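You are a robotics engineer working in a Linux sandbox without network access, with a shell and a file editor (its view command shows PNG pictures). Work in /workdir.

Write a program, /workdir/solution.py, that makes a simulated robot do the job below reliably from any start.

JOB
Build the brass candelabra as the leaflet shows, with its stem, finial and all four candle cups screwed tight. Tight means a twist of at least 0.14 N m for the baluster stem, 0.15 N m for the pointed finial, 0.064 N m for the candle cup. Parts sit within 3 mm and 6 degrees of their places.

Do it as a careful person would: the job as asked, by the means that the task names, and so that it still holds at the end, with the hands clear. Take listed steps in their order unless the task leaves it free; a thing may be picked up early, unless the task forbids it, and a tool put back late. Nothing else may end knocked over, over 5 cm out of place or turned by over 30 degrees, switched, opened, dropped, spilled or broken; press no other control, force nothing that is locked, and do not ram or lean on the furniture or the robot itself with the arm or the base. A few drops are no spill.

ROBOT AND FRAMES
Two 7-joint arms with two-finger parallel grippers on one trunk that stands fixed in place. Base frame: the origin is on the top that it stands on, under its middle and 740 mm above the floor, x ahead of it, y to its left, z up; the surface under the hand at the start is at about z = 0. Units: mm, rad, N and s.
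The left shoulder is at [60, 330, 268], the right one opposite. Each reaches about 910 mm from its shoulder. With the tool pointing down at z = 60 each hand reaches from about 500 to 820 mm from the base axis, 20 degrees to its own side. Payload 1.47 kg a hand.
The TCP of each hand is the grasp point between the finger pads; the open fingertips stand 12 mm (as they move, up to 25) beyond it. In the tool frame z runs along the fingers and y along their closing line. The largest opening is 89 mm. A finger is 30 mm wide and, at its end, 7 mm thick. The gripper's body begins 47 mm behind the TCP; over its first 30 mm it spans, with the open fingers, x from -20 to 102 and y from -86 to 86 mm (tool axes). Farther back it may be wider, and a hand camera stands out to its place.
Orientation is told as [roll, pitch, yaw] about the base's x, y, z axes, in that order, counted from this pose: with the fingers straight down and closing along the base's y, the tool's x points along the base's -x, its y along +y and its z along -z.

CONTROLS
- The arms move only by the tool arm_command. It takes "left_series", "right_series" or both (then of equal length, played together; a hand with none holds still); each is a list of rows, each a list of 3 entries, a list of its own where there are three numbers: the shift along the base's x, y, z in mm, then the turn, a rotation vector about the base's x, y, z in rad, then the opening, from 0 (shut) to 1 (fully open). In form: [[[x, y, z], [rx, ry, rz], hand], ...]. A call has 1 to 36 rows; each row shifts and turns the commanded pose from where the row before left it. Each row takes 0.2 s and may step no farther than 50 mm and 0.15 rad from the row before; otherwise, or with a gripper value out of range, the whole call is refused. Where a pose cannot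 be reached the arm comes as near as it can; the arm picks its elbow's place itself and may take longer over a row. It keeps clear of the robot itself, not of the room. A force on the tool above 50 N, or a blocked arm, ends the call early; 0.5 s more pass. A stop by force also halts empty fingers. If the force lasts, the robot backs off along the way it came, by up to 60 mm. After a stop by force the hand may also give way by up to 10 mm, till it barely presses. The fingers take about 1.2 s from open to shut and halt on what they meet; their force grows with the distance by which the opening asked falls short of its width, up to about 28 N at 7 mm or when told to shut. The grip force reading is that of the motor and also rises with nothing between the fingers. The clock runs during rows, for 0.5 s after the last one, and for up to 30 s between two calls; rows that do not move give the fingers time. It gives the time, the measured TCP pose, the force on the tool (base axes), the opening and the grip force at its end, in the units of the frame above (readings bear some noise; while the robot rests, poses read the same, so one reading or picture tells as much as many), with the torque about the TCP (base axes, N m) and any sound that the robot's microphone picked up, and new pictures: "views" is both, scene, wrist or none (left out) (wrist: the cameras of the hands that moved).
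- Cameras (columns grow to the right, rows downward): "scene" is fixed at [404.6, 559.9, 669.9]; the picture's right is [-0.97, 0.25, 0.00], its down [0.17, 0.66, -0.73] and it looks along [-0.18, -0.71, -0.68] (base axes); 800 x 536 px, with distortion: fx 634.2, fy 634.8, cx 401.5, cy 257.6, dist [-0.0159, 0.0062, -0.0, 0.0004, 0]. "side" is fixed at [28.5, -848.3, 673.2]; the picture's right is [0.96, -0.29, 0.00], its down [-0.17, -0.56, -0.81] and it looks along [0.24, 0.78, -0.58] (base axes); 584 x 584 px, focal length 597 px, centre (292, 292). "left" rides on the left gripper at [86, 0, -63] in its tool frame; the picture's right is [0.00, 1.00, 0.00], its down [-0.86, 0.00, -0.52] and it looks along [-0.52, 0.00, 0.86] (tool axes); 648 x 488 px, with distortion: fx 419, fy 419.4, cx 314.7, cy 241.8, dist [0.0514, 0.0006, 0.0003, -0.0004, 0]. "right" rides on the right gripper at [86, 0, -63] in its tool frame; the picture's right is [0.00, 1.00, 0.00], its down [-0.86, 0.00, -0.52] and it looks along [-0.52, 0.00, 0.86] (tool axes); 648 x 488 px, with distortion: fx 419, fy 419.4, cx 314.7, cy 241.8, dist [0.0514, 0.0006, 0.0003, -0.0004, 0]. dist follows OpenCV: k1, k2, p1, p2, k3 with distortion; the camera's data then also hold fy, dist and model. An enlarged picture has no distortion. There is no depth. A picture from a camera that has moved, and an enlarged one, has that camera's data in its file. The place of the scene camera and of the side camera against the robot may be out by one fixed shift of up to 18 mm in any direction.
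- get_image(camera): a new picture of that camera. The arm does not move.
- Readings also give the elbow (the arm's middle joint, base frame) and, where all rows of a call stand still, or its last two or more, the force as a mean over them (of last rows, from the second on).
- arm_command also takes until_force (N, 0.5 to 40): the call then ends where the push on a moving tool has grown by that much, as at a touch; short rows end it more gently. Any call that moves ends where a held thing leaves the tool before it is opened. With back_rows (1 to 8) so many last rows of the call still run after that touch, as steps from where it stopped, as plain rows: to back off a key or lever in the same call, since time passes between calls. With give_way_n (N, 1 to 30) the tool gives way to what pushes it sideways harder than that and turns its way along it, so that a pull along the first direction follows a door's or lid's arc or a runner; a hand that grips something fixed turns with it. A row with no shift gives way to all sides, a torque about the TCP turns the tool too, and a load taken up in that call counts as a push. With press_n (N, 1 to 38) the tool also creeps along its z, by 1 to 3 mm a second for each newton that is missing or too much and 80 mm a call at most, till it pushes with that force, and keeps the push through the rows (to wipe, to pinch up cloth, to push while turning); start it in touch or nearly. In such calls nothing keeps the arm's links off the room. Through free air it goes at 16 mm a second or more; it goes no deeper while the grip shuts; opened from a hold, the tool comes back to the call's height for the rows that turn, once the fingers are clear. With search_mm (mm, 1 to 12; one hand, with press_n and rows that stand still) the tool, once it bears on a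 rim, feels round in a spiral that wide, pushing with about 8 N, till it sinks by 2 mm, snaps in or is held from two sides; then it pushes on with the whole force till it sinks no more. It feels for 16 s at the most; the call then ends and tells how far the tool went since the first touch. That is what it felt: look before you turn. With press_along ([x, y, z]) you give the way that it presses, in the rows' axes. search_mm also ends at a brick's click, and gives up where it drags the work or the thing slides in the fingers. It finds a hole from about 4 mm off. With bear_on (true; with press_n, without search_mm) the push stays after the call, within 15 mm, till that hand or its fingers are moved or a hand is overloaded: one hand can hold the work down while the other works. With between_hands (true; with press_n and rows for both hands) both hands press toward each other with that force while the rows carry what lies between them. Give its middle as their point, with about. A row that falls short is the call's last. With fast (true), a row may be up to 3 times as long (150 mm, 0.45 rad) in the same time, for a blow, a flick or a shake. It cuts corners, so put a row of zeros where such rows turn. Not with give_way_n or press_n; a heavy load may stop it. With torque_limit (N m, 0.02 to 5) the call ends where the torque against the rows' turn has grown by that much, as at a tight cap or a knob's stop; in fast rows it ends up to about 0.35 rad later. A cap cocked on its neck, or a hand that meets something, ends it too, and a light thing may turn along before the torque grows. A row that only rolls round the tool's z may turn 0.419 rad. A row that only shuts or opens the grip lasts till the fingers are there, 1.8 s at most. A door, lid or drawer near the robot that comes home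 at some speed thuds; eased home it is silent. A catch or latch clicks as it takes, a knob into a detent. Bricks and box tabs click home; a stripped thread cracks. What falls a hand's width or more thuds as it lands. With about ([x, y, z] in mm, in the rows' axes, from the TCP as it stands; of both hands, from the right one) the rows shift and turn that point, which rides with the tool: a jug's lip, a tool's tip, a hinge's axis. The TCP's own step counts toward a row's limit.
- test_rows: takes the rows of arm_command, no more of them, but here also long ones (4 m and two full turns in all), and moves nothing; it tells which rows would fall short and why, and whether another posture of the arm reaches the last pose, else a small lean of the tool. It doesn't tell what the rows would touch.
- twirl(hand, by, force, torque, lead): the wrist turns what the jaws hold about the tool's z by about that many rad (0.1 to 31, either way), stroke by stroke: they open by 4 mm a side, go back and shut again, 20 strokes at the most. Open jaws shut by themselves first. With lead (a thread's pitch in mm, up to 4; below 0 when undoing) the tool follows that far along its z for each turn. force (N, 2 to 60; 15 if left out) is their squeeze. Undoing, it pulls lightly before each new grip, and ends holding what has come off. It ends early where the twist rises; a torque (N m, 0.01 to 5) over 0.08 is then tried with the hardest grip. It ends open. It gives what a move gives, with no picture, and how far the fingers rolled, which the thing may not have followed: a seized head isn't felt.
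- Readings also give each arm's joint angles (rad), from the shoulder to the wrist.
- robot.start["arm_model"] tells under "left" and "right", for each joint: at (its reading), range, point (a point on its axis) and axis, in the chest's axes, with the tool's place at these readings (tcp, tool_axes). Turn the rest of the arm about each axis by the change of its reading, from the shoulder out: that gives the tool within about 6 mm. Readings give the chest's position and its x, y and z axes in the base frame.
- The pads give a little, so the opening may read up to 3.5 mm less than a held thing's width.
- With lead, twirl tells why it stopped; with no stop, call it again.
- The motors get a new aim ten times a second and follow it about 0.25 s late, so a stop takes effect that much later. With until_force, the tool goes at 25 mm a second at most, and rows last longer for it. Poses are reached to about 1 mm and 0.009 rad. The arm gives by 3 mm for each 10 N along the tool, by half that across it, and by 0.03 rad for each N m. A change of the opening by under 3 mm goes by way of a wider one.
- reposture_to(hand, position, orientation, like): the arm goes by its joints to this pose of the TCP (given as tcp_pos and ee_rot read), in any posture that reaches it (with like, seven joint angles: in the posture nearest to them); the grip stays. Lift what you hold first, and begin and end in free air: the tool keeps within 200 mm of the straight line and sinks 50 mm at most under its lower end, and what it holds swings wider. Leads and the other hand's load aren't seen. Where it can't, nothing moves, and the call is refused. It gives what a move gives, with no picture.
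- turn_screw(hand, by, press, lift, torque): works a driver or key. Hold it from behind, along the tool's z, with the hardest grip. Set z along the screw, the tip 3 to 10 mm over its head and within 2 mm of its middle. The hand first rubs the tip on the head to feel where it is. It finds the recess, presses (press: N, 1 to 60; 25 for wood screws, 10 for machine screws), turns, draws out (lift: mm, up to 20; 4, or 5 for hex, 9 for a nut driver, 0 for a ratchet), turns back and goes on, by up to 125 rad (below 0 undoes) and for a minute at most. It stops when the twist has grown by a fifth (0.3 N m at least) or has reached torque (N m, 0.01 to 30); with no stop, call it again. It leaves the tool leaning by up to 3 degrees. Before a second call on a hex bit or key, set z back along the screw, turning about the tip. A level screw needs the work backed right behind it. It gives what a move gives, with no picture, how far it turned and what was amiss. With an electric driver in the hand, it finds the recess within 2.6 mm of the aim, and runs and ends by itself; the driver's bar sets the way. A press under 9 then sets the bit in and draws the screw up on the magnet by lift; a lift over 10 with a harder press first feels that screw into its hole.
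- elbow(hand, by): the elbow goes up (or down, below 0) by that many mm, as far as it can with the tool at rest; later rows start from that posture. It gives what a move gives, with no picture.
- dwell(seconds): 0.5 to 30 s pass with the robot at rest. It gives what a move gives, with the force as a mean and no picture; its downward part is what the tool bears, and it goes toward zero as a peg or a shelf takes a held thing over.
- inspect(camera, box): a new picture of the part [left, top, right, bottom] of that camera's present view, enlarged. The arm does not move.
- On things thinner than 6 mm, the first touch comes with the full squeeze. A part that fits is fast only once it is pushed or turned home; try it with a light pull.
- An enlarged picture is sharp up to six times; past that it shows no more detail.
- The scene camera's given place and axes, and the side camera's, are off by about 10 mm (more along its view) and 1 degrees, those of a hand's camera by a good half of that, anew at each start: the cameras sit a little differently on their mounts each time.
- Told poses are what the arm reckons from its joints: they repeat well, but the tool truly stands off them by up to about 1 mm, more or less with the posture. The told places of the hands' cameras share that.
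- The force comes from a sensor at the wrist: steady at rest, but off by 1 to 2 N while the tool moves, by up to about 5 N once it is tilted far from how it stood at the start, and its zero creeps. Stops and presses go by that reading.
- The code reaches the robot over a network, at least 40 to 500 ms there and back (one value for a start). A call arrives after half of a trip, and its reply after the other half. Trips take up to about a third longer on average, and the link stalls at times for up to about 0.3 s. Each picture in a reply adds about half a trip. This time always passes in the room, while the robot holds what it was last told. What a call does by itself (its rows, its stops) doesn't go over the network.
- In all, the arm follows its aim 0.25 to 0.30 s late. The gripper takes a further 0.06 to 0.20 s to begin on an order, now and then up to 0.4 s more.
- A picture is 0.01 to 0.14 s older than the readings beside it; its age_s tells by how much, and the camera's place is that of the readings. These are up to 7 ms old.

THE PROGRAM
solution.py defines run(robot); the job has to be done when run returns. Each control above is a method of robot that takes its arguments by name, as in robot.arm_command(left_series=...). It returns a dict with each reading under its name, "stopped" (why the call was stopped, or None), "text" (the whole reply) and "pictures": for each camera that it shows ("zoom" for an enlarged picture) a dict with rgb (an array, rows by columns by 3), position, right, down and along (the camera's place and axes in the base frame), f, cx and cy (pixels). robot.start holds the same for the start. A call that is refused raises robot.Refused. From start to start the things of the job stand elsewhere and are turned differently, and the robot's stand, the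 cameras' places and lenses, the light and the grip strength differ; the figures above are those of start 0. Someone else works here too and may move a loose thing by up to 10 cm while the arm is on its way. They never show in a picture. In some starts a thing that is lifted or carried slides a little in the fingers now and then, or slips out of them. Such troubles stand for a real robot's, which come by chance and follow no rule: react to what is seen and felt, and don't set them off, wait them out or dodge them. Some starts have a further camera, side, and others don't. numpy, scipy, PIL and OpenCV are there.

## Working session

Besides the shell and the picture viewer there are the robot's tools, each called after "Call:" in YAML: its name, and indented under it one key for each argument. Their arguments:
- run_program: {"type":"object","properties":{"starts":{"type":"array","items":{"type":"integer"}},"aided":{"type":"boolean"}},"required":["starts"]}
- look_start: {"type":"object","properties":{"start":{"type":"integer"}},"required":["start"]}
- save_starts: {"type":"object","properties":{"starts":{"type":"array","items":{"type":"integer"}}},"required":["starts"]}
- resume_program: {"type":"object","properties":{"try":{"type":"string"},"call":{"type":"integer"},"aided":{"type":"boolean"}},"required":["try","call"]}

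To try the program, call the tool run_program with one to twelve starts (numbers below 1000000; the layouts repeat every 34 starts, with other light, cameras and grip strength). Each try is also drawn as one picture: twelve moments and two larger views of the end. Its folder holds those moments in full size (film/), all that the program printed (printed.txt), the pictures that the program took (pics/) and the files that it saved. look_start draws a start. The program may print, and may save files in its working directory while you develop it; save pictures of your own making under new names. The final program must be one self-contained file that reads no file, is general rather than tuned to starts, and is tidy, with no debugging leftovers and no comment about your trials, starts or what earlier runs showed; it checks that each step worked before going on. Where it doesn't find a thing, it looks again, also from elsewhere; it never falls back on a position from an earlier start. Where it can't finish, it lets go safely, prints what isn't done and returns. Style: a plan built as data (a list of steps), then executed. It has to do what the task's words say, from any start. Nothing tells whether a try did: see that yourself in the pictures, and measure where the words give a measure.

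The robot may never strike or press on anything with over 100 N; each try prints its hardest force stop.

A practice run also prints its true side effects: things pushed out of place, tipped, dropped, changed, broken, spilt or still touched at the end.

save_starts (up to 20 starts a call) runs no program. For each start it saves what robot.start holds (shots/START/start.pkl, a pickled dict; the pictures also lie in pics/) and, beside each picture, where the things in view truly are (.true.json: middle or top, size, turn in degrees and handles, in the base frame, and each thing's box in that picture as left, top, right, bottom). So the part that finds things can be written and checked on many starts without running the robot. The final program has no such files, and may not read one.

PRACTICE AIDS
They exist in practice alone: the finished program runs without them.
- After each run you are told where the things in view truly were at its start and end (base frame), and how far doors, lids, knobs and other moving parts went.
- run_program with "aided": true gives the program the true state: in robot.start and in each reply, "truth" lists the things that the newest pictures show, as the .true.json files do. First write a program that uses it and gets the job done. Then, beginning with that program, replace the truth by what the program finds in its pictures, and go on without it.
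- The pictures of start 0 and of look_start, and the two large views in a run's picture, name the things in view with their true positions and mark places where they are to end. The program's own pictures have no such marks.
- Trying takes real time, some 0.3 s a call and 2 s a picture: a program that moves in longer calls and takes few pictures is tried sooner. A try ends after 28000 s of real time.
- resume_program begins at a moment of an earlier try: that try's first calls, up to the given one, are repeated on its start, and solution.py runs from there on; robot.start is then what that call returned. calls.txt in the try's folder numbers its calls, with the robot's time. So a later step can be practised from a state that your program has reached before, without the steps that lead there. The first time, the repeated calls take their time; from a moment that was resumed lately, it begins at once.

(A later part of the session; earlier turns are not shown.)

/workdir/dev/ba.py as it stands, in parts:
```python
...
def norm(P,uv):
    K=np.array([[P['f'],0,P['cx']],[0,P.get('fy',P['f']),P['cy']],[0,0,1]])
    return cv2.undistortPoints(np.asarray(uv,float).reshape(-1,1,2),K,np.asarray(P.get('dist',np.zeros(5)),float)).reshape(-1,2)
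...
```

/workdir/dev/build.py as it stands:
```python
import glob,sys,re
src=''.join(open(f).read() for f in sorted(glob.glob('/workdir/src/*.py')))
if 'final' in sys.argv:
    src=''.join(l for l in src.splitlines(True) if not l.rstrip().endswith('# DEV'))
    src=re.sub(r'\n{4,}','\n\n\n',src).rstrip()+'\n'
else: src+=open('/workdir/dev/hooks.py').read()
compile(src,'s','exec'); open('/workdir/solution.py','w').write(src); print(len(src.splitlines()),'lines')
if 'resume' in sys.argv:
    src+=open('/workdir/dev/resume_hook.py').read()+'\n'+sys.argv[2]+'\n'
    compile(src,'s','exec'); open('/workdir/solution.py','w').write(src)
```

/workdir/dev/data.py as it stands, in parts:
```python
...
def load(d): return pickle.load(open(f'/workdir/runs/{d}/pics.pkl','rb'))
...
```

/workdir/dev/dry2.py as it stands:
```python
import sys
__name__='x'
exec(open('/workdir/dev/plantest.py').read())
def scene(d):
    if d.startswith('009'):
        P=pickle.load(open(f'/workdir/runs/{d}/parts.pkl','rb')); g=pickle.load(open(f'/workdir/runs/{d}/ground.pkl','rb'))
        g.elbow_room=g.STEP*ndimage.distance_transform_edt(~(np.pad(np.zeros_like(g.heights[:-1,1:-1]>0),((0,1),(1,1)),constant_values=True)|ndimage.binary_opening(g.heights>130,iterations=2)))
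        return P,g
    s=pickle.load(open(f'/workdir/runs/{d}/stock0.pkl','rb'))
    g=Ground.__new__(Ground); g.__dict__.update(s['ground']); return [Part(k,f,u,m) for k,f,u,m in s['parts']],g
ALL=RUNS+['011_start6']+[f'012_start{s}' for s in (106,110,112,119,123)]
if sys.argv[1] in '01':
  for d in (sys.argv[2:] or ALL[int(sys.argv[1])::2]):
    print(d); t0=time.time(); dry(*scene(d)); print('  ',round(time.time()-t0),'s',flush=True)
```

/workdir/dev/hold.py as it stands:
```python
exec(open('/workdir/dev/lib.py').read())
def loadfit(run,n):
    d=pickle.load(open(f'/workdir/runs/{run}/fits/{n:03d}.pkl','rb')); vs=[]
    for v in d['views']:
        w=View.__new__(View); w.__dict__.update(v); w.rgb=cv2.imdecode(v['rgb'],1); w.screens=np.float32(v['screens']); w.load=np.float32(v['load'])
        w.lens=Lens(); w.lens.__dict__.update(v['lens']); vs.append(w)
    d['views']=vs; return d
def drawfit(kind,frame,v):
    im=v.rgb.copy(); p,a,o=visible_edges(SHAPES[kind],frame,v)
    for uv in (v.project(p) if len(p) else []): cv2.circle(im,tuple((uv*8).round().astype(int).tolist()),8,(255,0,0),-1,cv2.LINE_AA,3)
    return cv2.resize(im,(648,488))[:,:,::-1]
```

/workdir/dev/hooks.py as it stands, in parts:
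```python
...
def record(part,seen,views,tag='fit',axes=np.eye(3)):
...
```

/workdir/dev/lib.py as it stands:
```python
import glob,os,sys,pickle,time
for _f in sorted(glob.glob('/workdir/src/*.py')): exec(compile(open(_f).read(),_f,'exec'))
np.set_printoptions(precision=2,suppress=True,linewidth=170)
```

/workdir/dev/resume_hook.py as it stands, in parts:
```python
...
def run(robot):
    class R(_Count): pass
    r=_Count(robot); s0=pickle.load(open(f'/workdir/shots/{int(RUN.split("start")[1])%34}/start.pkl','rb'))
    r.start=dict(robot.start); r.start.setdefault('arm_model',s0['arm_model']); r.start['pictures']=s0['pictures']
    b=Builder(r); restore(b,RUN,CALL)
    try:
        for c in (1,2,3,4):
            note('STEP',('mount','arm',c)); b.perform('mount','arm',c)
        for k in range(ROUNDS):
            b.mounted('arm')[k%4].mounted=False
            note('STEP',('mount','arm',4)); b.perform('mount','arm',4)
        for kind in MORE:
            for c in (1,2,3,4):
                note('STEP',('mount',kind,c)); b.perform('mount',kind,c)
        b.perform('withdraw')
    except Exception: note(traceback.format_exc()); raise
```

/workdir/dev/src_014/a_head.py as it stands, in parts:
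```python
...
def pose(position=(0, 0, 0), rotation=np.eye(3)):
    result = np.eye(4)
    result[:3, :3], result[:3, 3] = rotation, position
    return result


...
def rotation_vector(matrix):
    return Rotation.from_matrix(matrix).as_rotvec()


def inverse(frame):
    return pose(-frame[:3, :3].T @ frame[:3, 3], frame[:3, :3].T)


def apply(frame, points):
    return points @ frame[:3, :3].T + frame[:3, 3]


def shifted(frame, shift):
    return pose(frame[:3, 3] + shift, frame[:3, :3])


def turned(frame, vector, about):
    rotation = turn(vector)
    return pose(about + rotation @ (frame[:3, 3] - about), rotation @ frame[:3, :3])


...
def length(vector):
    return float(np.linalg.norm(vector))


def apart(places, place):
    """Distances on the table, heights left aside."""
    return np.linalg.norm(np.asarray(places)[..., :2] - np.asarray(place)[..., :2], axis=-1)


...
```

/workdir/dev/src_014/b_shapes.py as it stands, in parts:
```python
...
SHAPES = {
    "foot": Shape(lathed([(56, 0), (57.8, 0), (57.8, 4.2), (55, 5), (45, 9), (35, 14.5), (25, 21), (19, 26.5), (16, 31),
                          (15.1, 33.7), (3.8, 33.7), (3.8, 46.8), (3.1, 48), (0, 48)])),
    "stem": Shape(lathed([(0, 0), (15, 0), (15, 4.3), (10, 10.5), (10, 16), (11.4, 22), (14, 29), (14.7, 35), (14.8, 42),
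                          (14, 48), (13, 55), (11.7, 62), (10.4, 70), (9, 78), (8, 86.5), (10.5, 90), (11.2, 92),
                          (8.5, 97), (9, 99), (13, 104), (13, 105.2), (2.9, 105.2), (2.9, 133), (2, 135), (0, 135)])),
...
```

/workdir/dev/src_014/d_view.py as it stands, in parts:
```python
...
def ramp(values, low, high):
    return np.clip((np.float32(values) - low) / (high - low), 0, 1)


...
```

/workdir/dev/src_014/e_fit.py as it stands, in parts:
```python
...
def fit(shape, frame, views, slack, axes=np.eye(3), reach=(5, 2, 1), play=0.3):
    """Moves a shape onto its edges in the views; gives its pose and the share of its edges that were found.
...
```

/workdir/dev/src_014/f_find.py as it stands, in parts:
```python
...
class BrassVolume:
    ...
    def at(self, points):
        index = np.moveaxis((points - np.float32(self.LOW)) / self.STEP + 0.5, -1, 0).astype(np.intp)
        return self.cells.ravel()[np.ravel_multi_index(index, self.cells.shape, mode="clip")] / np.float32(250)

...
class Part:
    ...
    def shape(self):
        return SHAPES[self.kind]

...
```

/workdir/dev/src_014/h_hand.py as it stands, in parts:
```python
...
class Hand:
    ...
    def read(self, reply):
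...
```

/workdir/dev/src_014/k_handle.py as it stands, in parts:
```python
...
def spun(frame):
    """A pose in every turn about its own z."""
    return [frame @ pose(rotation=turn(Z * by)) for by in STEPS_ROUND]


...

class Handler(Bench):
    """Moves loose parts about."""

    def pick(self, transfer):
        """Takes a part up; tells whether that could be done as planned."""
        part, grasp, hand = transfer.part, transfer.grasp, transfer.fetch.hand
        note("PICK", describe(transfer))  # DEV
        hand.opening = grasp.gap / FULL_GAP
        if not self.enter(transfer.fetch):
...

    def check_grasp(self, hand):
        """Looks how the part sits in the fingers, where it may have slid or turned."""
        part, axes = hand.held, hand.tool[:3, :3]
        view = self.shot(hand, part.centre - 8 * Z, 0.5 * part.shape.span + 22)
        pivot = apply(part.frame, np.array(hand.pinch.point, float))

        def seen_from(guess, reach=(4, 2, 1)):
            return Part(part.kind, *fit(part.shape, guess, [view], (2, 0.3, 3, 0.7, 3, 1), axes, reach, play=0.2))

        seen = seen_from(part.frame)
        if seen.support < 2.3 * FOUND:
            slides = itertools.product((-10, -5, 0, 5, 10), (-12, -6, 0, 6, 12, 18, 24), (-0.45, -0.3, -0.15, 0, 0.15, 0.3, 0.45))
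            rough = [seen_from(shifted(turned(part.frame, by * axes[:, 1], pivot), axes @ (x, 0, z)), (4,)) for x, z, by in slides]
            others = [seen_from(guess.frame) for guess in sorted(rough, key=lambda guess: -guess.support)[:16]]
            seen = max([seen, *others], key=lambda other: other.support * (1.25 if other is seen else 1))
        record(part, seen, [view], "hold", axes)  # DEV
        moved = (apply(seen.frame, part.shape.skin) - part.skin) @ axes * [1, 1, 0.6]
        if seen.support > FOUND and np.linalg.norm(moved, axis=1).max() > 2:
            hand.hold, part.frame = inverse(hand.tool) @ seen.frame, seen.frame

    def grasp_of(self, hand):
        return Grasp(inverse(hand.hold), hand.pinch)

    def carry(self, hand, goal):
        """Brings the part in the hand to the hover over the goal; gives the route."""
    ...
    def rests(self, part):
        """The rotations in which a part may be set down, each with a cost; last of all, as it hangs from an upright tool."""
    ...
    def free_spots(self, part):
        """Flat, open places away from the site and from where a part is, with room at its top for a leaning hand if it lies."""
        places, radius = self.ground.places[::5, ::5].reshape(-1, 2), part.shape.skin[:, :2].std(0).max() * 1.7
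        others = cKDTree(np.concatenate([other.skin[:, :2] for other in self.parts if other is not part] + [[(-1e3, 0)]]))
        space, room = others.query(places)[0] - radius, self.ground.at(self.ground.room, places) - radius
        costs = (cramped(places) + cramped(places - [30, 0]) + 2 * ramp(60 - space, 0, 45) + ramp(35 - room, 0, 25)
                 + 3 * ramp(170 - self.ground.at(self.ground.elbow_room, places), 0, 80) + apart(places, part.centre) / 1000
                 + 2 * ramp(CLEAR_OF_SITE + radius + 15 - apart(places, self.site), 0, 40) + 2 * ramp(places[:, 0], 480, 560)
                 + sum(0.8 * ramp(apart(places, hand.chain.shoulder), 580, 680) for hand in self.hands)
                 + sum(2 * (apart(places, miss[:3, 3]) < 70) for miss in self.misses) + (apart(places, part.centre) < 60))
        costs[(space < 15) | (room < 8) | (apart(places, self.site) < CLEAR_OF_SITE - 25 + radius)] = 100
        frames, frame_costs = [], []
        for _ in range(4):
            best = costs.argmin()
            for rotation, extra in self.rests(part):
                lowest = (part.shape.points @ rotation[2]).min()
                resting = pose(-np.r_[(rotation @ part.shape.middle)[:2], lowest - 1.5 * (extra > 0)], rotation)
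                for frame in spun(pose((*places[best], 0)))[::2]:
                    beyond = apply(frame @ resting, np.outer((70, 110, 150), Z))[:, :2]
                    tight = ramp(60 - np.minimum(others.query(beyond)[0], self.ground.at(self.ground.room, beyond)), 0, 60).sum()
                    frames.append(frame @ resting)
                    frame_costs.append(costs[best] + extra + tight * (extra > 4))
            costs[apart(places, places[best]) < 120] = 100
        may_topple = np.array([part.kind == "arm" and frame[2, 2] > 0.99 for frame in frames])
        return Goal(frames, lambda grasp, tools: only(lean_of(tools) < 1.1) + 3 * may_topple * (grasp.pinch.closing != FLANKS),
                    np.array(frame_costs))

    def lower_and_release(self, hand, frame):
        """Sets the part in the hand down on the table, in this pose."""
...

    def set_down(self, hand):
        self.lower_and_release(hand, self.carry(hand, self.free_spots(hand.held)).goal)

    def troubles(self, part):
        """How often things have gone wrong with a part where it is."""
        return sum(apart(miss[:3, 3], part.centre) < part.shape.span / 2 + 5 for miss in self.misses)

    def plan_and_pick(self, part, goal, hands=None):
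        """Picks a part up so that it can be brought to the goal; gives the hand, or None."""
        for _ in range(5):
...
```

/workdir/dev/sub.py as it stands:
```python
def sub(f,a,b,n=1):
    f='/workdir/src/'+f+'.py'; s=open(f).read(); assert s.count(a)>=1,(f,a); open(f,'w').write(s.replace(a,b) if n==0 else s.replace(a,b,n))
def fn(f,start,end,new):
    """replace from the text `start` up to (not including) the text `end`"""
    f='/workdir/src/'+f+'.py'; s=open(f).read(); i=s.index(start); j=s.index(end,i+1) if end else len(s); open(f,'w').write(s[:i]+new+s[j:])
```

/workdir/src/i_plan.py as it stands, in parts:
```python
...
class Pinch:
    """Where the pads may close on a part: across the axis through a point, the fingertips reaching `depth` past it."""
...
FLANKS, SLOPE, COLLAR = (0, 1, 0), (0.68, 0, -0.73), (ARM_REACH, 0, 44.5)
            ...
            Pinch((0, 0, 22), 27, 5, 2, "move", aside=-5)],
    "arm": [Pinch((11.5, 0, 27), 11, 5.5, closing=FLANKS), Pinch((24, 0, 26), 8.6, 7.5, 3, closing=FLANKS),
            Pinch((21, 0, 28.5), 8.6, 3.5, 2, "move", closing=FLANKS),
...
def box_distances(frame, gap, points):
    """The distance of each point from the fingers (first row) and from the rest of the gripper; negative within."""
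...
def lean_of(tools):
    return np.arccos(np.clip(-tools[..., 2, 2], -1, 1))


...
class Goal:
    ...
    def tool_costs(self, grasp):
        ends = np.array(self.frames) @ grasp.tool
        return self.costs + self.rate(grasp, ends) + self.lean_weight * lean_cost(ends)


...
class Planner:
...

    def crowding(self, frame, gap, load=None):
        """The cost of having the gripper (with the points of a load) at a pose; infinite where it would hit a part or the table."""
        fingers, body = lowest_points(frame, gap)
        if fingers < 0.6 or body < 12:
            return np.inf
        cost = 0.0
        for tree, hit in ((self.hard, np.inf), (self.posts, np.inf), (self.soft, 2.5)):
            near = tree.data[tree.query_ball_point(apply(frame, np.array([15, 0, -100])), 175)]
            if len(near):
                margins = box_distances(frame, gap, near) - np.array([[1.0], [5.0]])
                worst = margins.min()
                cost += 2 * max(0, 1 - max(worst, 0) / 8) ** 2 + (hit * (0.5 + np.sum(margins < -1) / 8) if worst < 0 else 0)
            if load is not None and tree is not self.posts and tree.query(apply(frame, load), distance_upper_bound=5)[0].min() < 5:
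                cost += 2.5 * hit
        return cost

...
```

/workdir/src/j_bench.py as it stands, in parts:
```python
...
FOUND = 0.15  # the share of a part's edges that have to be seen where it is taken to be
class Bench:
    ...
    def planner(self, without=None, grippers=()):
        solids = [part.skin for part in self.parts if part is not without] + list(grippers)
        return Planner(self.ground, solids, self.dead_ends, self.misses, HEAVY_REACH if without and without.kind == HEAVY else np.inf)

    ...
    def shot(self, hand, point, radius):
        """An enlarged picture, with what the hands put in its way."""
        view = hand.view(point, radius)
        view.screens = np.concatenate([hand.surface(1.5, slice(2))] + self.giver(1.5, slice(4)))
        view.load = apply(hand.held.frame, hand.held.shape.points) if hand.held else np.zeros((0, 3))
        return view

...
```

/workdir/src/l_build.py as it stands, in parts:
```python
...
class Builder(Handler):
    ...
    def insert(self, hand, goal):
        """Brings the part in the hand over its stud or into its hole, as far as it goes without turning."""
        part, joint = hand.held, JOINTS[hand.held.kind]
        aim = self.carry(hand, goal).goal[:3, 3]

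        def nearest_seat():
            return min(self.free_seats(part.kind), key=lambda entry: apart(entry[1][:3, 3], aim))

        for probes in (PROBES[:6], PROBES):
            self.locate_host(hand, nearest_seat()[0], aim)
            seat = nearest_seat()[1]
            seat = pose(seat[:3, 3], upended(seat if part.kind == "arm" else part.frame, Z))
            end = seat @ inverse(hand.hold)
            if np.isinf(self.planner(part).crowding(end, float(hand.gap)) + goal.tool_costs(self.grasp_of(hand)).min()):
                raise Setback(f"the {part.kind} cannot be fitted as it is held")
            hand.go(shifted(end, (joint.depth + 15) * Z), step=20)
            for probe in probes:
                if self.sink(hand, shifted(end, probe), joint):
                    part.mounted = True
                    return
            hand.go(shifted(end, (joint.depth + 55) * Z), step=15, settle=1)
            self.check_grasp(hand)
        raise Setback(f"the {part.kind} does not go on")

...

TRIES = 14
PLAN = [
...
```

View /workdir/view/a.png

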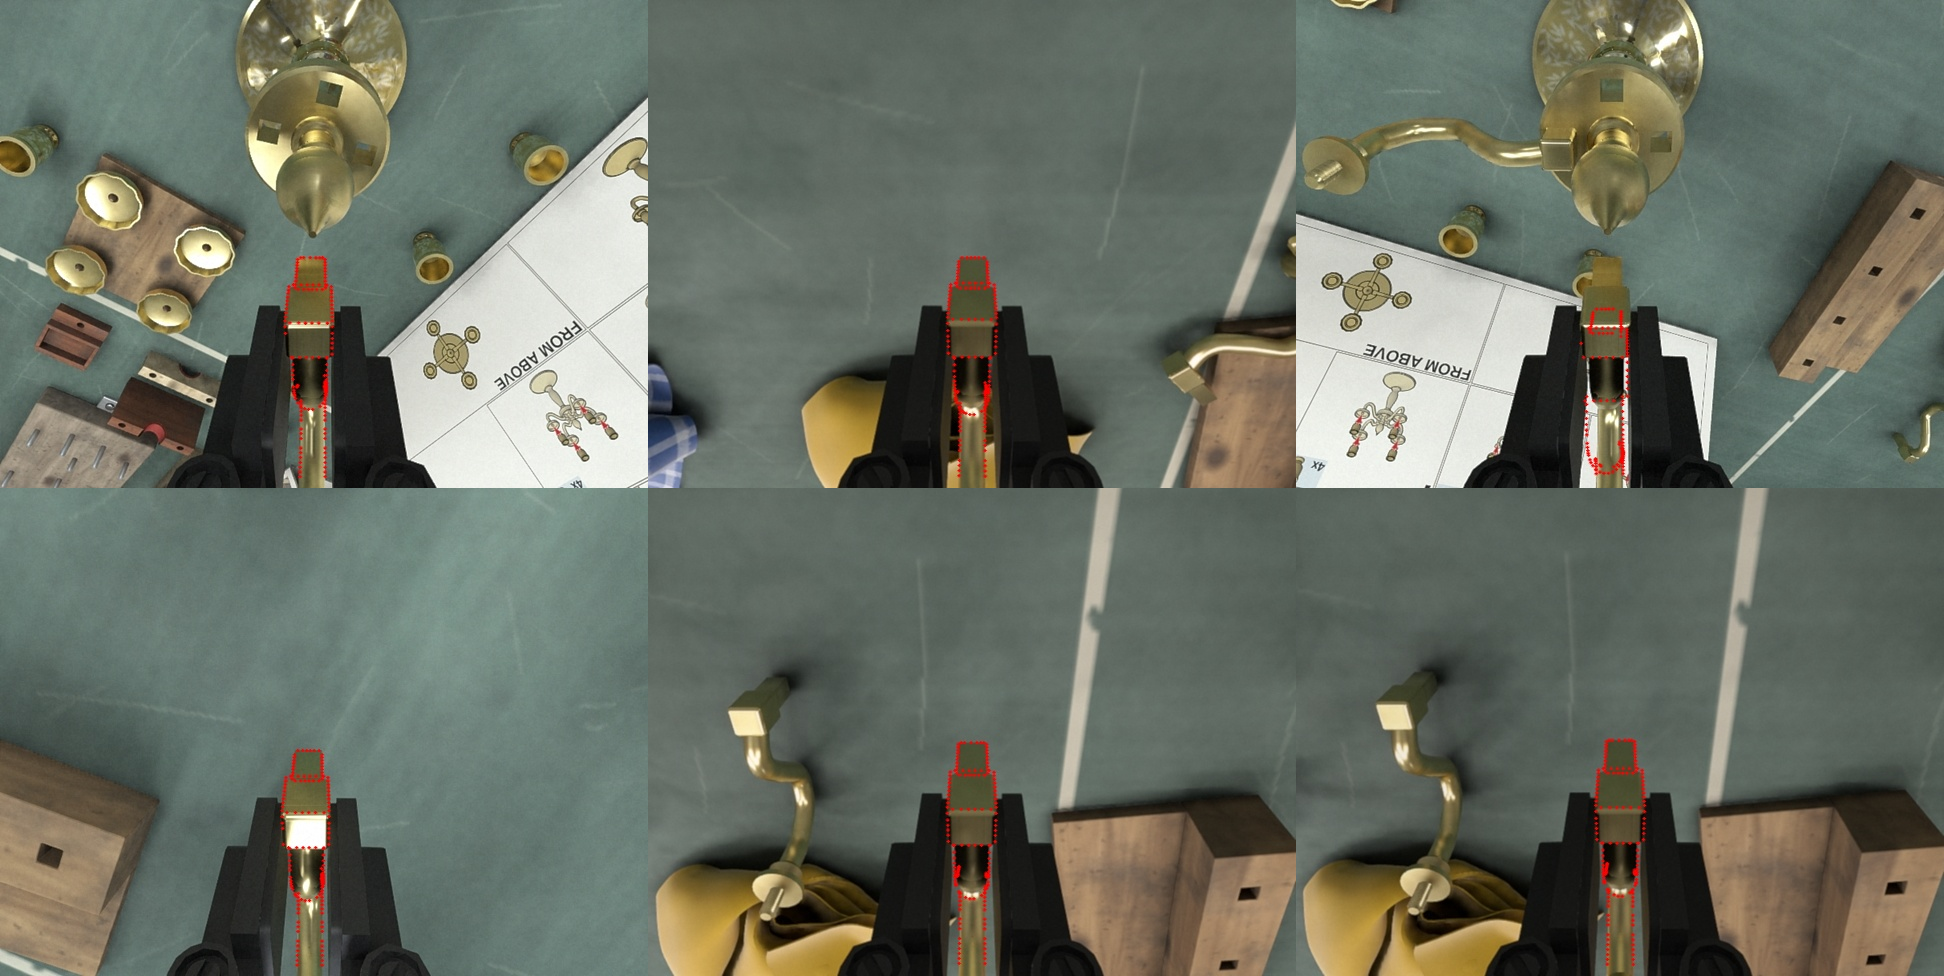

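```bash
cd /workdir && cat > dev/holdstat.py <<'E'
exec(open('/workdir/dev/hold.py').read())
import re
rows=[]
for run in sorted(os.listdir('/workdir/runs')):
    if run[:3] not in ('012','014','015') or (hash(run[-1])+0)%1: continue
    if int(run[-1])%2!=int(sys.argv[1]): continue
    for l in open(f'/workdir/runs/{run}/log.txt'):
        m=re.search(r'HOLD (\d+) (\w+)',l)
        if not m: continue
        try: d=loadfit(run,int(m.group(1)))
        except Exception: continue
        S=SHAPES[d['kind']]; ax=d['axes']
        f0,s0=fit(S,d['guess'],d['views'],(0.25,0.3,0.25,0.3,0.3,0.3),ax,(2,1),play=0.2)
        f1,s1=fit(S,d['seen'],d['views'],(0.25,0.3,0.25,0.3,0.3,0.3),ax,(2,1),play=0.2)
        mv=np.linalg.norm((apply(d['seen'],S.skin)-apply(d['guess'],S.skin))@ax*[1,1,.6],axis=1).max()
        rows.append((run,int(m.group(1)),d['kind'],mv,s0,s1,re.search(r'moved (.*) support',l).group(1)))
pickle.dump(rows,open(f'/tmp/hold{sys.argv[1]}.pkl','wb'))
E
(python3 dev/holdstat.py 0 & python3 dev/holdstat.py 1; wait); python3 - <<'E'
import pickle,numpy as np,re
R=pickle.load(open('/tmp/hold0.pkl','rb'))+pickle.load(open('/tmp/hold1.pkl','rb'))
print(len(R))
for k in ('foot','stem','hub','finial','arm','pan','cup'):
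    s=[r for r in R if r[2]==k and r[3]<=2]; print(k,len(s),'still',np.percentile([r[4] for r in s],[0,10,50]).round(2),'ratio',np.percentile([r[5]/max(r[4],.01) for r in s],[50,90,100]).round(2))
for r in sorted(R,key=lambda r:(r[2],r[5]/max(r[4],.01))):
    if r[3]>2: print(r[0][:3],r[0][-3:],r[1],r[2],f'{r[3]:.1f} {r[4]:.2f} {r[5]:.2f} x{r[5]/max(r[4],.01):.2f}',re.sub(' +',' ',r[6]))
E
```

```text
262
foot 11 still [0.28 0.47 0.55] ratio [1.1  1.23 2.59]
stem 10 still [0.19 0.2  0.22] ratio [1.13 1.29 1.33]
hub 11 still [0.26 0.36 0.42] ratio [1.05 1.15 1.56]
finial 12 still [0.13 0.14 0.22] ratio [1.36 1.78 2.48]
arm 92 still [0.09 0.16 0.32] ratio [1.19 1.61 2.17]
pan 30 still [0.2  0.27 0.32] ratio [1.04 1.09 1.3 ]
cup 54 still [0.14 0.2  0.33] ratio [1.28 2.12 2.66]
012 123 35 arm 11.3 0.34 0.38 x1.10 [-3.42 -0.02 4.79] [ 0.05 -8.77 0.06]
015 157 98 arm 3.0 0.29 0.32 x1.13 [ 1.69 -0.03 -0.21] [-0.02 2.39 -0.01]
015 157 43 arm 2.5 0.31 0.36 x1.17 [0.93 0.24 2.25] [0.17 1.65 0.07]
015 157 26 arm 2.3 0.32 0.38 x1.18 [ 0.87 -0.08 2.06] [ 0.33 1.53 -0.01]
015 157 10 arm 2.3 0.33 0.40 x1.21 [0.54 0.09 2.64] [-0.09 1.49 0.08]
014 157 57 arm 2.1 0.41 0.53 x1.29 [ 0.99 -0.11 0.88] [-0.46 1.83 -0.16]
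015 157 2 arm 2.1 0.30 0.39 x1.30 [ 1.05 -0.07 -0.07] [ 0.51 -1.81 -0.07]
014 146 28 arm 2.6 0.26 0.34 x1.33 [ 0.75 0.04 -1.13] [ 0.78 2.5 -0.2 ]
014 146 24 arm 3.3 0.29 0.39 x1.37 [-0.66 -0.01 2.33] [-0.18 3.07 -0.46]
015 157 67 arm 2.4 0.24 0.33 x1.38 [ 1.69 -0.21 0.53] [0.36 1.24 0.03]
015 157 16 arm 7.9 0.24 0.34 x1.39 [ 4.23 -0.11 -5.3 ] [-0.29 -4.11 0.12]
014 157 55 arm 3.2 0.27 0.38 x1.40 [1.78 0.04 0.47] [ 0.18 2.38 -0.42]
014 145 43 arm 3.7 0.26 0.38 x1.43 [-0.72 -0.13 3.65] [-0.4 2.54 0.04]
014 146 26 arm 3.9 0.25 0.36 x1.45 [ 2.23 0.18 -2.31] [0.27 2.01 0.51]
014 145 33 arm 2.3 0.19 0.28 x1.45 [-0.8 0.03 0.95] [-0.44 3.35 0.03]
014 146 42 arm 4.2 0.27 0.40 x1.50 [-2.73 -0.14 3.1 ] [-0.06 -1.47 0.33]
015 157 57 arm 4.5 0.29 0.43 x1.51 [ 3.64 -0.31 -3.1 ] [ 0.08 -0.66 0.12]
015 157 96 arm 2.5 0.19 0.29 x1.53 [ 0.79 -0.05 1.94] [0.17 2.12 0.07]
014 157 34 arm 10.4 0.27 0.43 x1.60 [ 2.56 0.22 -3.61] [-0.34 -9.55 -0.18]
015 157 20 arm 19.0 0.20 0.33 x1.64 [ -3.08 -0.18 -18.43] [ 0.12 -17.22 -0.72]
015 157 22 arm 17.2 0.25 0.42 x1.65 [ 4.7 0.14 15.8 ] [ 0.08 14.38 0.62]
015 157 77 arm 13.6 0.20 0.36 x1.76 [ -3.68 -0.14 -13.29] [ 0.03 -10.49 -0.29]
015 157 33 arm 5.0 0.24 0.44 x1.82 [ 3.75 -0.03 -3.14] [-0.08 -1.35 0.15]
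015 157 69 arm 13.1 0.22 0.41 x1.87 [ -5.75 -0.31 -10.48] [ 0.15 -9.04 -0.2 ]
014 159 40 arm 2.4 0.18 0.36 x2.03 [1.26 0.02 1.48] [0.01 1.74 0.88]
015 157 73 arm 13.3 0.18 0.41 x2.23 [ -5.29 -0.34 -10.17] [ 0.14 -10.42 -0.04]
012 110 33 arm 30.8 0.09 0.20 x2.33 [-13.45 0.04 24.55] [-0.27 23.46 0.57]
014 157 54 arm 9.4 0.19 0.45 x2.38 [ 1.39 0.17 -0.76] [-0.47 13.29 -0.22]
014 157 46 arm 9.6 0.19 0.46 x2.41 [-1.55 -0.05 1.86] [ 0.19 13.34 -0.71]
014 140 34 arm 2.4 0.18 0.50 x2.71 [ 1.52 -0.07 0.89] [ 0.15 0.37 -1.03]
015 157 63 arm 2.6 0.12 0.34 x2.76 [1.29 0.05 1.81] [-0.36 2.31 0.74]
015 157 83 arm 4.7 0.12 0.34 x2.81 [-0.29 0. 4.03] [-0.83 -6.45 0.65]
012 119 53 arm 12.1 0.17 0.50 x2.96 [-1.73 -0.03 -0.55] [ 0.2 16.61 -0.5 ]
015 157 49 arm 3.5 0.08 0.38 x4.77 [ 2.62 -0.26 1.31] [-0.43 0.82 0.82]
014 145 91 cup 2.1 0.17 0.40 x2.32 [-0.92 0.29 2.6 ] [-0.06 -0.96 0. ]
012 110 10 hub 2.8 0.06 0.38 x6.22 [0.51 0.07 4.37] [-0.06 -0.06 0.98]
014 145 73 pan 2.1 0.13 0.23 x1.86 [-1.5 0.11 -0.99] [-0.36 0.23 1.07]
014 145 67 pan 3.9 0.05 0.31 x6.81 [-0.29 -0.02 6.33] [ 0. 0.21 -0.78]
014 157 77 pan 3.5 0.04 0.35 x8.95 [ 0.44 -0.22 5.7 ] [ 0.03 -0.04 0.42]
014 159 8 stem 2.7 0.22 0.29 x1.28 [-1.32 -0.6 0.69] [ 0.65 -0.76 -0.06]
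014 159 6 stem 4.5 0.20 0.26 x1.32 [1.31 0.02 1.22] [ 0.41 2.62 -0.05]
014 157 4 stem 2.5 0.16 0.27 x1.74 [ 0.68 -0.31 2.71] [ 0.4 0.78 -0.03]
```

```bash
cd /workdir && cat > /tmp/e2.py <<'E'
exec(open('/workdir/dev/sub.py').read())
fn('k_handle','''    def check_grasp(self, hand):''','''    def grasp_of''','''    def check_grasp(self, hand):
        """Looks how the part sits in the fingers, where it may have slid or turned."""
        part, axes = hand.held, hand.tool[:3, :3]
        view = self.shot(hand, part.centre - 8 * Z, 0.5 * part.shape.span + 22)
        seen = slid(part, apply(part.frame, np.array(hand.pinch.point, float)), axes, view)
        record(part, seen, [view], "hold", axes)  # DEV
        moved = (seen.skin - part.skin) @ axes * [1, 1, 0.6]
        if seen.support > FOUND and np.linalg.norm(moved, axis=1).max() > 2:
            hand.hold, part.frame = inverse(hand.tool) @ seen.frame, seen.frame

''')
sub('k_handle','''class Handler(Bench):''','''def slid(part, pivot, axes, view):
    """A held part as one view shows it. That tells little of distances, so a slide counts the less, the less it is a fall."""
    slack = (0.5 + 2 * abs(axes[2, 0]), 0.3, 3, 0.7, 2, 1)

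    def seen_from(guess, reach=(4, 2, 1)):
        return Part(part.kind, *fit(part.shape, guess, [view], slack, axes, reach, play=0.2))

    def likelihood(guess):
        shift = guess.centre - part.centre
        return guess.support / (1 + 0.07 * max(0, shift[2]) + 0.04 * length(shift[:2]))

    seen = seen_from(part.frame)
    if seen.support > 2.3 * FOUND:
        return seen
    slides = itertools.product((-8, -4, 0, 4, 8), (-10, -5, 0, 5, 10, 15, 20), (-0.45, -0.3, -0.15, 0, 0.15, 0.3, 0.45))
    rough = [seen_from(shifted(turned(part.frame, by * axes[:, 1], pivot), axes @ (x, 0, z)), (4,)) for x, z, by in slides]
    other = max((seen_from(guess.frame) for guess in sorted(rough, key=likelihood)[-16:]), key=likelihood)
    return other if likelihood(other) > 1.25 * likelihood(seen) else seen


class Handler(Bench):''')
E
python3 /tmp/e2.py; cat > dev/holdstat2.py <<'E'
exec(open('/workdir/dev/hold.py').read())
import re
R=pickle.load(open('/tmp/hold0.pkl','rb'))+pickle.load(open('/tmp/hold1.pkl','rb'))
R=[r for r in R if r[3]>2 or (r[2]=='arm' and r[0][:3]=='015')][int(sys.argv[1])::2]
for r in R:
    d=loadfit(r[0],r[1]); ax=d['axes']; p=Part(d['kind'],d['guess']); v=d['views'][0]
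    s=slid(p,apply(v.tool,19*Z),ax,v)
    mv=np.linalg.norm((s.skin-p.skin)@ax*[1,1,.6],axis=1).max()
    if mv>2 or r[3]>2: print(r[2],r[0][:3],r[0][-3:],r[1],f'lean {np.degrees(lean_of(v.tool)):.0f} old {r[3]:.1f}',re.sub(' +',' ',r[6]),f'| new {mv:.1f}',(s.centre-p.centre)@ax,np.degrees(rotation_vector(s.frame[:3,:3]@p.frame[:3,:3].T))@ax,round(s.support,2),flush=True)
E
(python3 dev/holdstat2.py 0 >/tmp/h0 & python3 dev/holdstat2.py 1 >/tmp/h1; wait); cat /tmp/h0 /tmp/h1 | sort | sed 's/  */ /g'
```

```text
arm 012 110 33 lean 38 old 30.8 [-13.45 0.04 24.55] [-0.27 23.46 0.57] | new 16.1 [ 3.7 -0.08 2.38] [ 0.25 23.66 0.3 ] 0.2
arm 012 119 53 lean 15 old 12.1 [-1.73 -0.03 -0.55] [ 0.2 16.61 -0.5 ] | new 12.5 [-1.93 -0.04 -0.15] [ 0.18 16.84 -0.51] 0.5
arm 012 123 35 lean 30 old 11.3 [-3.42 -0.02 4.79] [ 0.05 -8.77 0.06] | new 0.8 [ 0.36 -0.04 1.21] [0.12 0.04 0.04] 0.35
arm 014 140 34 lean 73 old 2.4 [ 1.52 -0.07 0.89] [ 0.15 0.37 -1.03] | new 2.3 [ 1.45 -0.07 0.89] [ 0.18 0.2 -0.99] 0.5
arm 014 145 33 lean 122 old 2.3 [-0.8 0.03 0.95] [-0.44 3.35 0.03] | new 2.1 [-0.95 0.01 1.01] [-0.45 2.64 0.14] 0.27
arm 014 145 43 lean 0 old 3.7 [-0.72 -0.13 3.65] [-0.4 2.54 0.04] | new 3.4 [-0.34 -0.13 3.32] [-0.32 2.67 0.04] 0.38
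arm 014 146 24 lean 0 old 3.3 [-0.66 -0.01 2.33] [-0.18 3.07 -0.46] | new 2.8 [-0.26 0.01 1.94] [-0.2 2.83 -0.5 ] 0.37
arm 014 146 26 lean 3 old 3.9 [ 2.23 0.18 -2.31] [0.27 2.01 0.51] | new 4.6 [0.95 0.14 0.78] [0.01 6.36 0.42] 0.37
arm 014 146 28 lean 5 old 2.6 [ 0.75 0.04 -1.13] [ 0.78 2.5 -0.2 ] | new 5.4 [ 0.3 -0.02 2.88] [ 0.77 7.35 -0.16] 0.35
arm 014 146 42 lean 45 old 4.2 [-2.73 -0.14 3.1 ] [-0.06 -1.47 0.33] | new 3.6 [-2.63 -0.14 3.01] [-0.09 -0.63 0.35] 0.41
arm 014 157 34 lean 30 old 10.4 [ 2.56 0.22 -3.61] [-0.34 -9.55 -0.18] | new 1.2 [-0.66 0.11 1.32] [-0.07 0.22 0.05] 0.34
arm 014 157 46 lean 0 old 9.6 [-1.55 -0.05 1.86] [ 0.19 13.34 -0.71] | new 6.6 [-0.51 0.04 -0.5 ] [ 0.23 10.92 -0.75] 0.5
arm 014 157 54 lean 0 old 9.4 [ 1.39 0.17 -0.76] [-0.47 13.29 -0.22] | new 15.1 [-0.77 0.1 6.58] [-0.28 20.67 0.05] 0.43
arm 014 157 55 lean 13 old 3.2 [1.78 0.04 0.47] [ 0.18 2.38 -0.42] | new 1.1 [ 0.26 0.04 -0.34] [ 0.2 1.28 -0.43] 0.31
arm 014 157 57 lean 0 old 2.1 [ 0.99 -0.11 0.88] [-0.46 1.83 -0.16] | new 2.0 [ 0.25 -0.06 1.85] [-0.25 1.92 -0.2 ] 0.47
arm 014 159 40 lean 82 old 2.4 [1.26 0.02 1.48] [0.01 1.74 0.88] | new 2.4 [1.27 0.02 1.49] [0.03 1.79 0.84] 0.34
arm 015 157 10 lean 0 old 2.3 [0.54 0.09 2.64] [-0.09 1.49 0.08] | new 2.6 [0.13 0.07 3.14] [-0.11 1.61 0.13] 0.42
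arm 015 157 16 lean 0 old 7.9 [ 4.23 -0.11 -5.3 ] [-0.29 -4.11 0.12] | new 0.7 [ 0.09 -0.12 0.71] [-0.06 0.2 0.34] 0.28
arm 015 157 2 lean 0 old 2.1 [ 1.05 -0.07 -0.07] [ 0.51 -1.81 -0.07] | new 1.0 [ 0.16 -0.1 1.02] [ 0.43 -0.79 -0.1 ] 0.36
arm 015 157 20 lean 0 old 19.0 [ -3.08 -0.18 -18.43] [ 0.12 -17.22 -0.72] | new 0.7 [ 0.11 -0.22 0.54] [ 0.16 -0.34 -0.33] 0.24
arm 015 157 22 lean 17 old 17.2 [ 4.7 0.14 15.8 ] [ 0.08 14.38 0.62] | new 19.6 [-4.45 0.02 14.45] [-0.28 16.11 0.58] 0.37
arm 015 157 26 lean 0 old 2.3 [ 0.87 -0.08 2.06] [ 0.33 1.53 -0.01] | new 2.5 [ 0.2 -0.12 2.84] [ 0.19 1.72 -0.08] 0.4
arm 015 157 33 lean 0 old 5.0 [ 3.75 -0.03 -3.14] [-0.08 -1.35 0.15] | new 1.3 [ 0.34 -0.05 1.65] [-0.04 0.5 0.15] 0.33
arm 015 157 43 lean 0 old 2.5 [0.93 0.24 2.25] [0.17 1.65 0.07] | new 2.7 [0.23 0.17 3.11] [0.17 1.84 0.16] 0.37
arm 015 157 49 lean 81 old 3.5 [ 2.62 -0.26 1.31] [-0.43 0.82 0.82] | new 3.5 [ 2.66 -0.22 1.27] [-0.39 0.69 0.8 ] 0.38
arm 015 157 57 lean 0 old 4.5 [ 3.64 -0.31 -3.1 ] [ 0.08 -0.66 0.12] | new 1.8 [ 0.1 -0.13 2.09] [ 0.22 1.24 -0.03] 0.35
arm 015 157 63 lean 82 old 2.6 [1.29 0.05 1.81] [-0.36 2.31 0.74] | new 2.4 [1.27 0.03 1.81] [-0.66 0.8 0.77] 0.28
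arm 015 157 67 lean 0 old 2.4 [ 1.69 -0.21 0.53] [0.36 1.24 0.03] | new 2.0 [ 0.33 -0.18 1.98] [0.64 1.52 0.11] 0.27
arm 015 157 69 lean 0 old 13.1 [ -5.75 -0.31 -10.48] [ 0.15 -9.04 -0.2 ] | new 0.8 [ 0.2 -0.2 0.65] [ 0.58 -0.6 0.04] 0.27
arm 015 157 73 lean 0 old 13.3 [ -5.29 -0.34 -10.17] [ 0.14 -10.42 -0.04] | new 1.7 [ 0.19 -0.24 2.22] [ 0.46 -0.65 0.15] 0.25
arm 015 157 77 lean 0 old 13.6 [ -3.68 -0.14 -13.29] [ 0.03 -10.49 -0.29] | new 0.9 [ 0.06 -0.08 0.96] [ 0.23 -0.68 -0. ] 0.27
arm 015 157 83 lean 83 old 4.7 [-0.29 0. 4.03] [-0.83 -6.45 0.65] | new 5.0 [-0.44 -0.07 4.03] [-0.66 -7.57 0.58] 0.34
arm 015 157 96 lean 0 old 2.5 [ 0.79 -0.05 1.94] [0.17 2.12 0.07] | new 2.6 [ 0.19 -0.06 2.57] [0.15 2.12 0.05] 0.3
arm 015 157 98 lean 3 old 3.0 [ 1.69 -0.03 -0.21] [-0.02 2.39 -0.01] | new 0.5 [ 0.16 -0.03 -0.16] [-0.07 0.49 -0.04] 0.3
cup 014 145 91 lean 0 old 2.1 [-0.92 0.29 2.6 ] [-0.06 -0.96 0. ] | new 1.7 [-0.49 0.29 2.27] [-0.12 -0.95 -0. ] 0.39
hub 012 110 10 lean 0 old 2.8 [0.51 0.07 4.37] [-0.06 -0.06 0.98] | new 2.8 [0.37 0.07 4.43] [-0.05 -0.18 0.84] 0.39
pan 014 145 67 lean 0 old 3.9 [-0.29 -0.02 6.33] [ 0. 0.21 -0.78] | new 3.8 [-0.15 -0.02 6.19] [ 0.02 0.26 -0.72] 0.31
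pan 014 145 73 lean 30 old 2.1 [-1.5 0.11 -0.99] [-0.36 0.23 1.07] | new 2.0 [-1.42 0.11 -0.99] [-0.34 0.09 1.05] 0.22
pan 014 157 77 lean 0 old 3.5 [ 0.44 -0.22 5.7 ] [ 0.03 -0.04 0.42] | new 3.6 [ 0.21 -0.23 5.87] [ 0.07 -0.21 0.38] 0.35
stem 014 157 4 lean 0 old 2.5 [ 0.68 -0.31 2.71] [ 0.4 0.78 -0.03] | new 2.5 [ 0.34 -0.29 2.94] [ 0.39 0.89 -0.02] 0.27
stem 014 159 6 lean 0 old 4.5 [1.31 0.02 1.22] [ 0.41 2.62 -0.05] | new 1.1 [-0.29 0.05 1.54] [ 0.38 0.08 -0.03] 0.24
stem 014 159 8 lean 3 old 2.7 [-1.32 -0.6 0.69] [ 0.65 -0.76 -0.06] | new 1.2 [ 0.03 -0.26 0.13] [0.01 0.98 0.01] 0.24
```

```bash
cd /workdir && cat > /tmp/e3.py <<'E'
exec(open('/workdir/dev/sub.py').read())
sub('k_handle','''np.linalg.norm(moved, axis=1).max() > 2:''','''np.linalg.norm(moved, axis=1).max() > (3 if part.kind == "arm" else 2):''')
sub('i_plan','''Pinch((11.5, 0, 27), 11, 5.5, closing=FLANKS)''','''Pinch((12.5, 0, 27), 11, 5.5, closing=FLANKS)''')
sub('i_plan','''    def crowding(self, frame, gap, load=None):''','''    def crowding(self, frame, gap, load=None, needed=(1.0, 5.0)):''')
sub('i_plan','''box_distances(frame, gap, near) - np.array([[1.0], [5.0]])''','''box_distances(frame, gap, near) - np.array(needed)[:, None]''')
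sub('l_build','''            if np.isinf(self.planner(part).crowding(end, float(hand.gap)) + goal.tool_costs(self.grasp_of(hand)).min()):
''','''            crowding = self.planner(part).crowding(end, float(hand.gap), needed=(0, 1))
            if np.isinf(crowding + goal.tool_costs(self.grasp_of(hand)).min()):
''')
fn('k_handle','''        frames, frame_costs = [], []
        for _ in range(4):''','''        may_topple =''','''        spots, frames, frame_costs = [], [], []
        for hand in [hand for hand in self.hands if hand.held is part] or self.hands:
            left = costs + 100 * (apart(places, hand.chain.shoulder) > 700)
            for _ in range(3):
                spots.append(left.argmin())
                left[apart(places, places[spots[-1]]) < 120] = 1000
        for spot, (rotation, extra) in itertools.product(set(spots), self.rests(part)):
            lowest = (part.shape.points @ rotation[2]).min()
            resting = pose(-np.r_[(rotation @ part.shape.middle)[:2], lowest - 1.5 * (extra > 0)], rotation)
            for frame in spun(pose((*places[spot], 0)))[::2]:
                beyond = apply(frame @ resting, np.outer((70, 110, 150), Z))[:, :2]
                tight = ramp(60 - np.minimum(others.query(beyond)[0], self.ground.at(self.ground.room, beyond)), 0, 60).sum()
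                frames.append(frame @ resting)
                frame_costs.append(costs[spot] + extra + tight * (extra > 4))
''')
sub('k_handle','''    def set_down(self, hand):
        self.lower_and_release(hand, self.carry(hand, self.free_spots(hand.held)).goal)
''','''    def set_down(self, hand):
        goal = self.free_spots(hand.held)
        try:
            frame = self.carry(hand, goal).goal
        except Setback:
            self.misses += goal.frames[::12]
            raise
        self.lower_and_release(hand, frame)
''')
sub('l_build','TRIES = 14','TRIES = 14')
E
python3 /tmp/e3.py; sed -i 's/^    b=Builder(r); restore(b,RUN,CALL)/    b=Builder(r); restore(b,RUN,CALL); globals().update(TRIES=2)/; s/note(.STEP.,(.mount.,.arm.,c)); b.perform(.mount.,.arm.,c)/note("STEP",("mount","arm",c)); assert b.perform("mount","arm",c)/; s/b.perform(.mount.,.arm.,4)$/assert b.perform("mount","arm",4)/' dev/resume_hook.py; sed -i 's/hub\[:3,:3\] if k==.hub. else/upended(hub,Z) if k=="hub" else/' dev/resume_hook.py; tail -18 dev/resume_hook.py; python3 dev/build.py resume "RUN,CALL,ROUNDS,MORE='014_start157',308,6,()";  THR=3.5 timeout 500 python3 dev/dry2.py 0 009_start0 009_start7 009_start33 012_start106
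```

```text
        p=b.loose(k)[0]; p.mounted=p.tight=p.checked=True; p.frame=pose((*xy,z),upended(hub,Z) if k=="hub" else np.eye(3))
    b.site=xy
def run(robot):
    class R(_Count): pass
    r=_Count(robot); s0=pickle.load(open(f'/workdir/shots/{int(RUN.split("start")[1])%34}/start.pkl','rb'))
    r.start=dict(robot.start); r.start.setdefault('arm_model',s0['arm_model']); r.start['pictures']=s0['pictures']
    b=Builder(r); restore(b,RUN,CALL); globals().update(TRIES=2)
    try:
        for c in (1,2,3,4):
            note("STEP",("mount","arm",c)); assert b.perform("mount","arm",c)
        for k in range(ROUNDS):
            b.mounted('arm')[k%4].mounted=False
            note('STEP',('mount','arm',4)); assert b.perform("mount","arm",4)
        for kind in MORE:
            for c in (1,2,3,4):
                note('STEP',('mount',kind,c)); b.perform('mount',kind,c)
        b.perform('withdraw')
    except Exception: note(traceback.format_exc()); raise
2088 lines
009_start0
   SITE [247.84 -24.51  24.05] 4.3104463 [260.   4.] 2.666088
   PICK cup [397. -56.  21.] tilt 0 pinch 0 cost 1.1 fetch l[397. -56.  45.] lean 0 c0.0 bring l[ 340. -200.   45.] lean 0 c1.1
   PICK foot [248. -25.  24.] tilt 0 pinch 0 cost 0.0 fetch l[248. -25.  60.] lean 0 c0.0 bring l[260.   4.  60.] lean 0 c0.0
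   PICK arm [102.  24.  41.] tilt 21 pinch 4 cost 7.0 fetch l[109.  46.  84.] lean 15 c0.1 bring l[473. 316.  62.] lean 15 c4.9
   PICK pan [ 158. -319.   21.] tilt 0 pinch 0 cost 6.6 fetch l[ 166. -320.   38.] lean 30 c2.0 bring l[197. -67. 208.] lean 30 c1.3
   12 s
009_start7
   SITE [144.93  67.84  24.14] 11.809436 [260.  64.] 2.0756638
   PICK foot [145.  68.  24.] tilt 0 pinch 0 cost 0.0 fetch r[145.  68.  61.] lean 0 c0.0 bring r[260.  64.  60.] lean 0 c0.0
   PICK arm [336. -84.  16.] tilt 71 pinch 3 cost 5.9 fetch l[ 312. -129.   28.] lean 8 c0.0 bring l[455. 253.  32.] lean 11 c4.5
   PICK finial [ 145. -279.   34.] tilt 0 pinch 0 cost 4.2 fetch l[ 152. -277.   54.] lean 30 c0.3 bring l[ 345. -145.   54.] lean 30 c1.7
   PICK arm [187. 241.  35.] tilt 0 pinch 0 cost 7.9 fetch r[199. 219.  53.] lean 0 c1.1 bring r[287.  48. 186.] lean 0 c1.0
   PICK arm [460. 300.   9.] tilt 82 pinch 3 cost 1.3 fetch l[450. 250.  28.] lean 0 c0.0 bring l[359.  43. 305.] lean 82 c1.3
   18 s
009_start33
   SITE [188.45 -67.7   24.06] 7.6193833 [248. -68.] 3.118532
   PICK cup [334. -79.  21.] tilt 0 pinch 0 cost 0.7 fetch l[334. -79.  45.] lean 0 c0.0 bring l[420.  60.  45.] lean 0 c0.7
   PICK foot [188. -68.  24.] tilt 0 pinch 0 cost 0.0 fetch l[188. -68.  60.] lean 0 c0.0 bring l[248. -68.  60.] lean 0 c0.0
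   PICK arm [468. 178.  29.] tilt 1 pinch 4 cost 5.5 fetch l[472. 212.  63.] lean 1 c0.0 bring l[514. 300.  63.] lean 0 c3.9
   PICK arm [357. 259.  12.] tilt 78 pinch 3 cost 6.8 fetch r[348. 216.  37.] lean 17 c0.0 bring r[459. 340.  31.] lean 19 c4.4
   PICK arm [ 440. -260.    9.] tilt 82 pinch 3 cost 1.3 fetch r[ 456. -308.   28.] lean 0 c0.0 bring r[413.  11. 305.] lean 82 c1.3
   PICK pan [ 149. -258.   20.] tilt 0 pinch 0 cost 5.1 fetch l[ 153. -256.   39.] lean 15 c2.8 bring l[ 170. -116.  210.] lean 15 c0.6
   PICK pan [ 177. -333.   20.] tilt 0 pinch 0 cost 5.8 fetch r[ 184. -334.   38.] lean 30 c1.0 bring r[206.  19. 208.] lean 30 c1.3
   21 s
012_start106
   SITE [388.02   2.94  24.52] 2.5 [344.  28.] 1.7532831
   PICK foot [388.   3.  25.] tilt 0 pinch 0 cost 0.0 fetch r[388.   3.  61.] lean 0 c0.0 bring r[344.  28.  60.] lean 0 c0.0
   PICK arm [174. 215.  13.] tilt 73 pinch 3 cost 6.4 fetch r[139. 179.  27.] lean 2 c0.0 bring r[442. 285.  29.] lean 9 c6.3
   PICK arm [460. 240.   9.] tilt 82 pinch 3 cost 1.3 fetch l[444. 288.  28.] lean 0 c0.0 bring l[359.  43. 305.] lean 82 c1.3
   PICK arm [237. 296.  35.] tilt 10 pinch 0 cost 4.5 fetch l[226. 310.  47.] lean 20 c1.4 bring l[452. 334.  44.] lean 30 c2.0
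   18 s
```

Call:
resume_program:
  try: "014_start157"
  call: 308

```text
start 157: the program ran to its end; ended at 1555 s after 563 calls; force stops 0; side effects: none; picture: runs/016_start157/film.png
truly, at the start (base frame, mm): candelabra foot middle [341.0, -56.0, 24.0], turned -11.0 degrees; arm hub middle [390.0, 119.0, 9.0], turned 43.0 degrees; scroll arm middle [472.0, 312.0, 12.0], turned -47.0 degrees; drip pan middle [214.0, -192.0, 21.0], turned -88.0 degrees; scroll arm middle [166.0, 65.0, 28.0], turned -111.0 degrees; drip pan middle [216.0, -272.0, 21.0], turned -88.0 degrees; scroll arm middle [129.0, 207.0, 28.0], turned -10.0 degrees; drip pan middle [294.0, -190.0, 21.0], turned -88.0 degrees; scroll arm middle [307.0, 125.0, 28.0], turned 36.0 degrees; drip pan middle [296.0, -270.0, 21.0], turned -88.0 degrees; baluster stem middle [309.0, 65.0, 68.0], turned 0.0 degrees; pointed finial middle [375.0, -277.0, 34.0], turned -32.0 degrees; candle cup middle [444.0, -263.0, 21.0], turned -19.0 degrees; candle cup middle [150.0, -186.0, 21.0], turned -174.0 degrees; candle cup middle [444.0, -85.0, 21.0], turned -97.0 degrees; candle cup middle [445.0, 23.0, 21.0], turned -43.0 degrees
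truly, at the end (base frame, mm): candelabra foot middle [288.0, -21.0, 24.0], turned -16.0 degrees; arm hub middle [288.0, -21.0, 148.0], turned -157.0 degrees; scroll arm middle [266.0, 31.0, 167.0], turned 113.0 degrees; drip pan middle [214.0, -192.0, 21.0], turned -88.0 degrees; scroll arm middle [341.0, 1.0, 167.0], turned 23.0 degrees; drip pan middle [216.0, -272.0, 21.0], turned -88.0 degrees; scroll arm middle [235.0, -44.0, 167.0], turned -157.0 degrees; drip pan middle [294.0, -190.0, 21.0], turned -88.0 degrees; scroll arm middle [310.0, -74.0, 167.0], turned -67.0 degrees; drip pan middle [296.0, -270.0, 21.0], turned -88.0 degrees; baluster stem middle [288.0, -21.0, 102.0], turned -19.0 degrees; pointed finial middle [288.0, -21.0, 191.0], turned 135.0 degrees; candle cup middle [444.0, -263.0, 21.0], turned -19.0 degrees; candle cup middle [150.0, -186.0, 21.0], turned -174.0 degrees; candle cup middle [444.0, -85.0, 21.0], turned -97.0 degrees; candle cup middle [445.0, 23.0, 21.0], turned -43.0 degrees
mount('arm', 1): the arm has slipped out of the fingers
```

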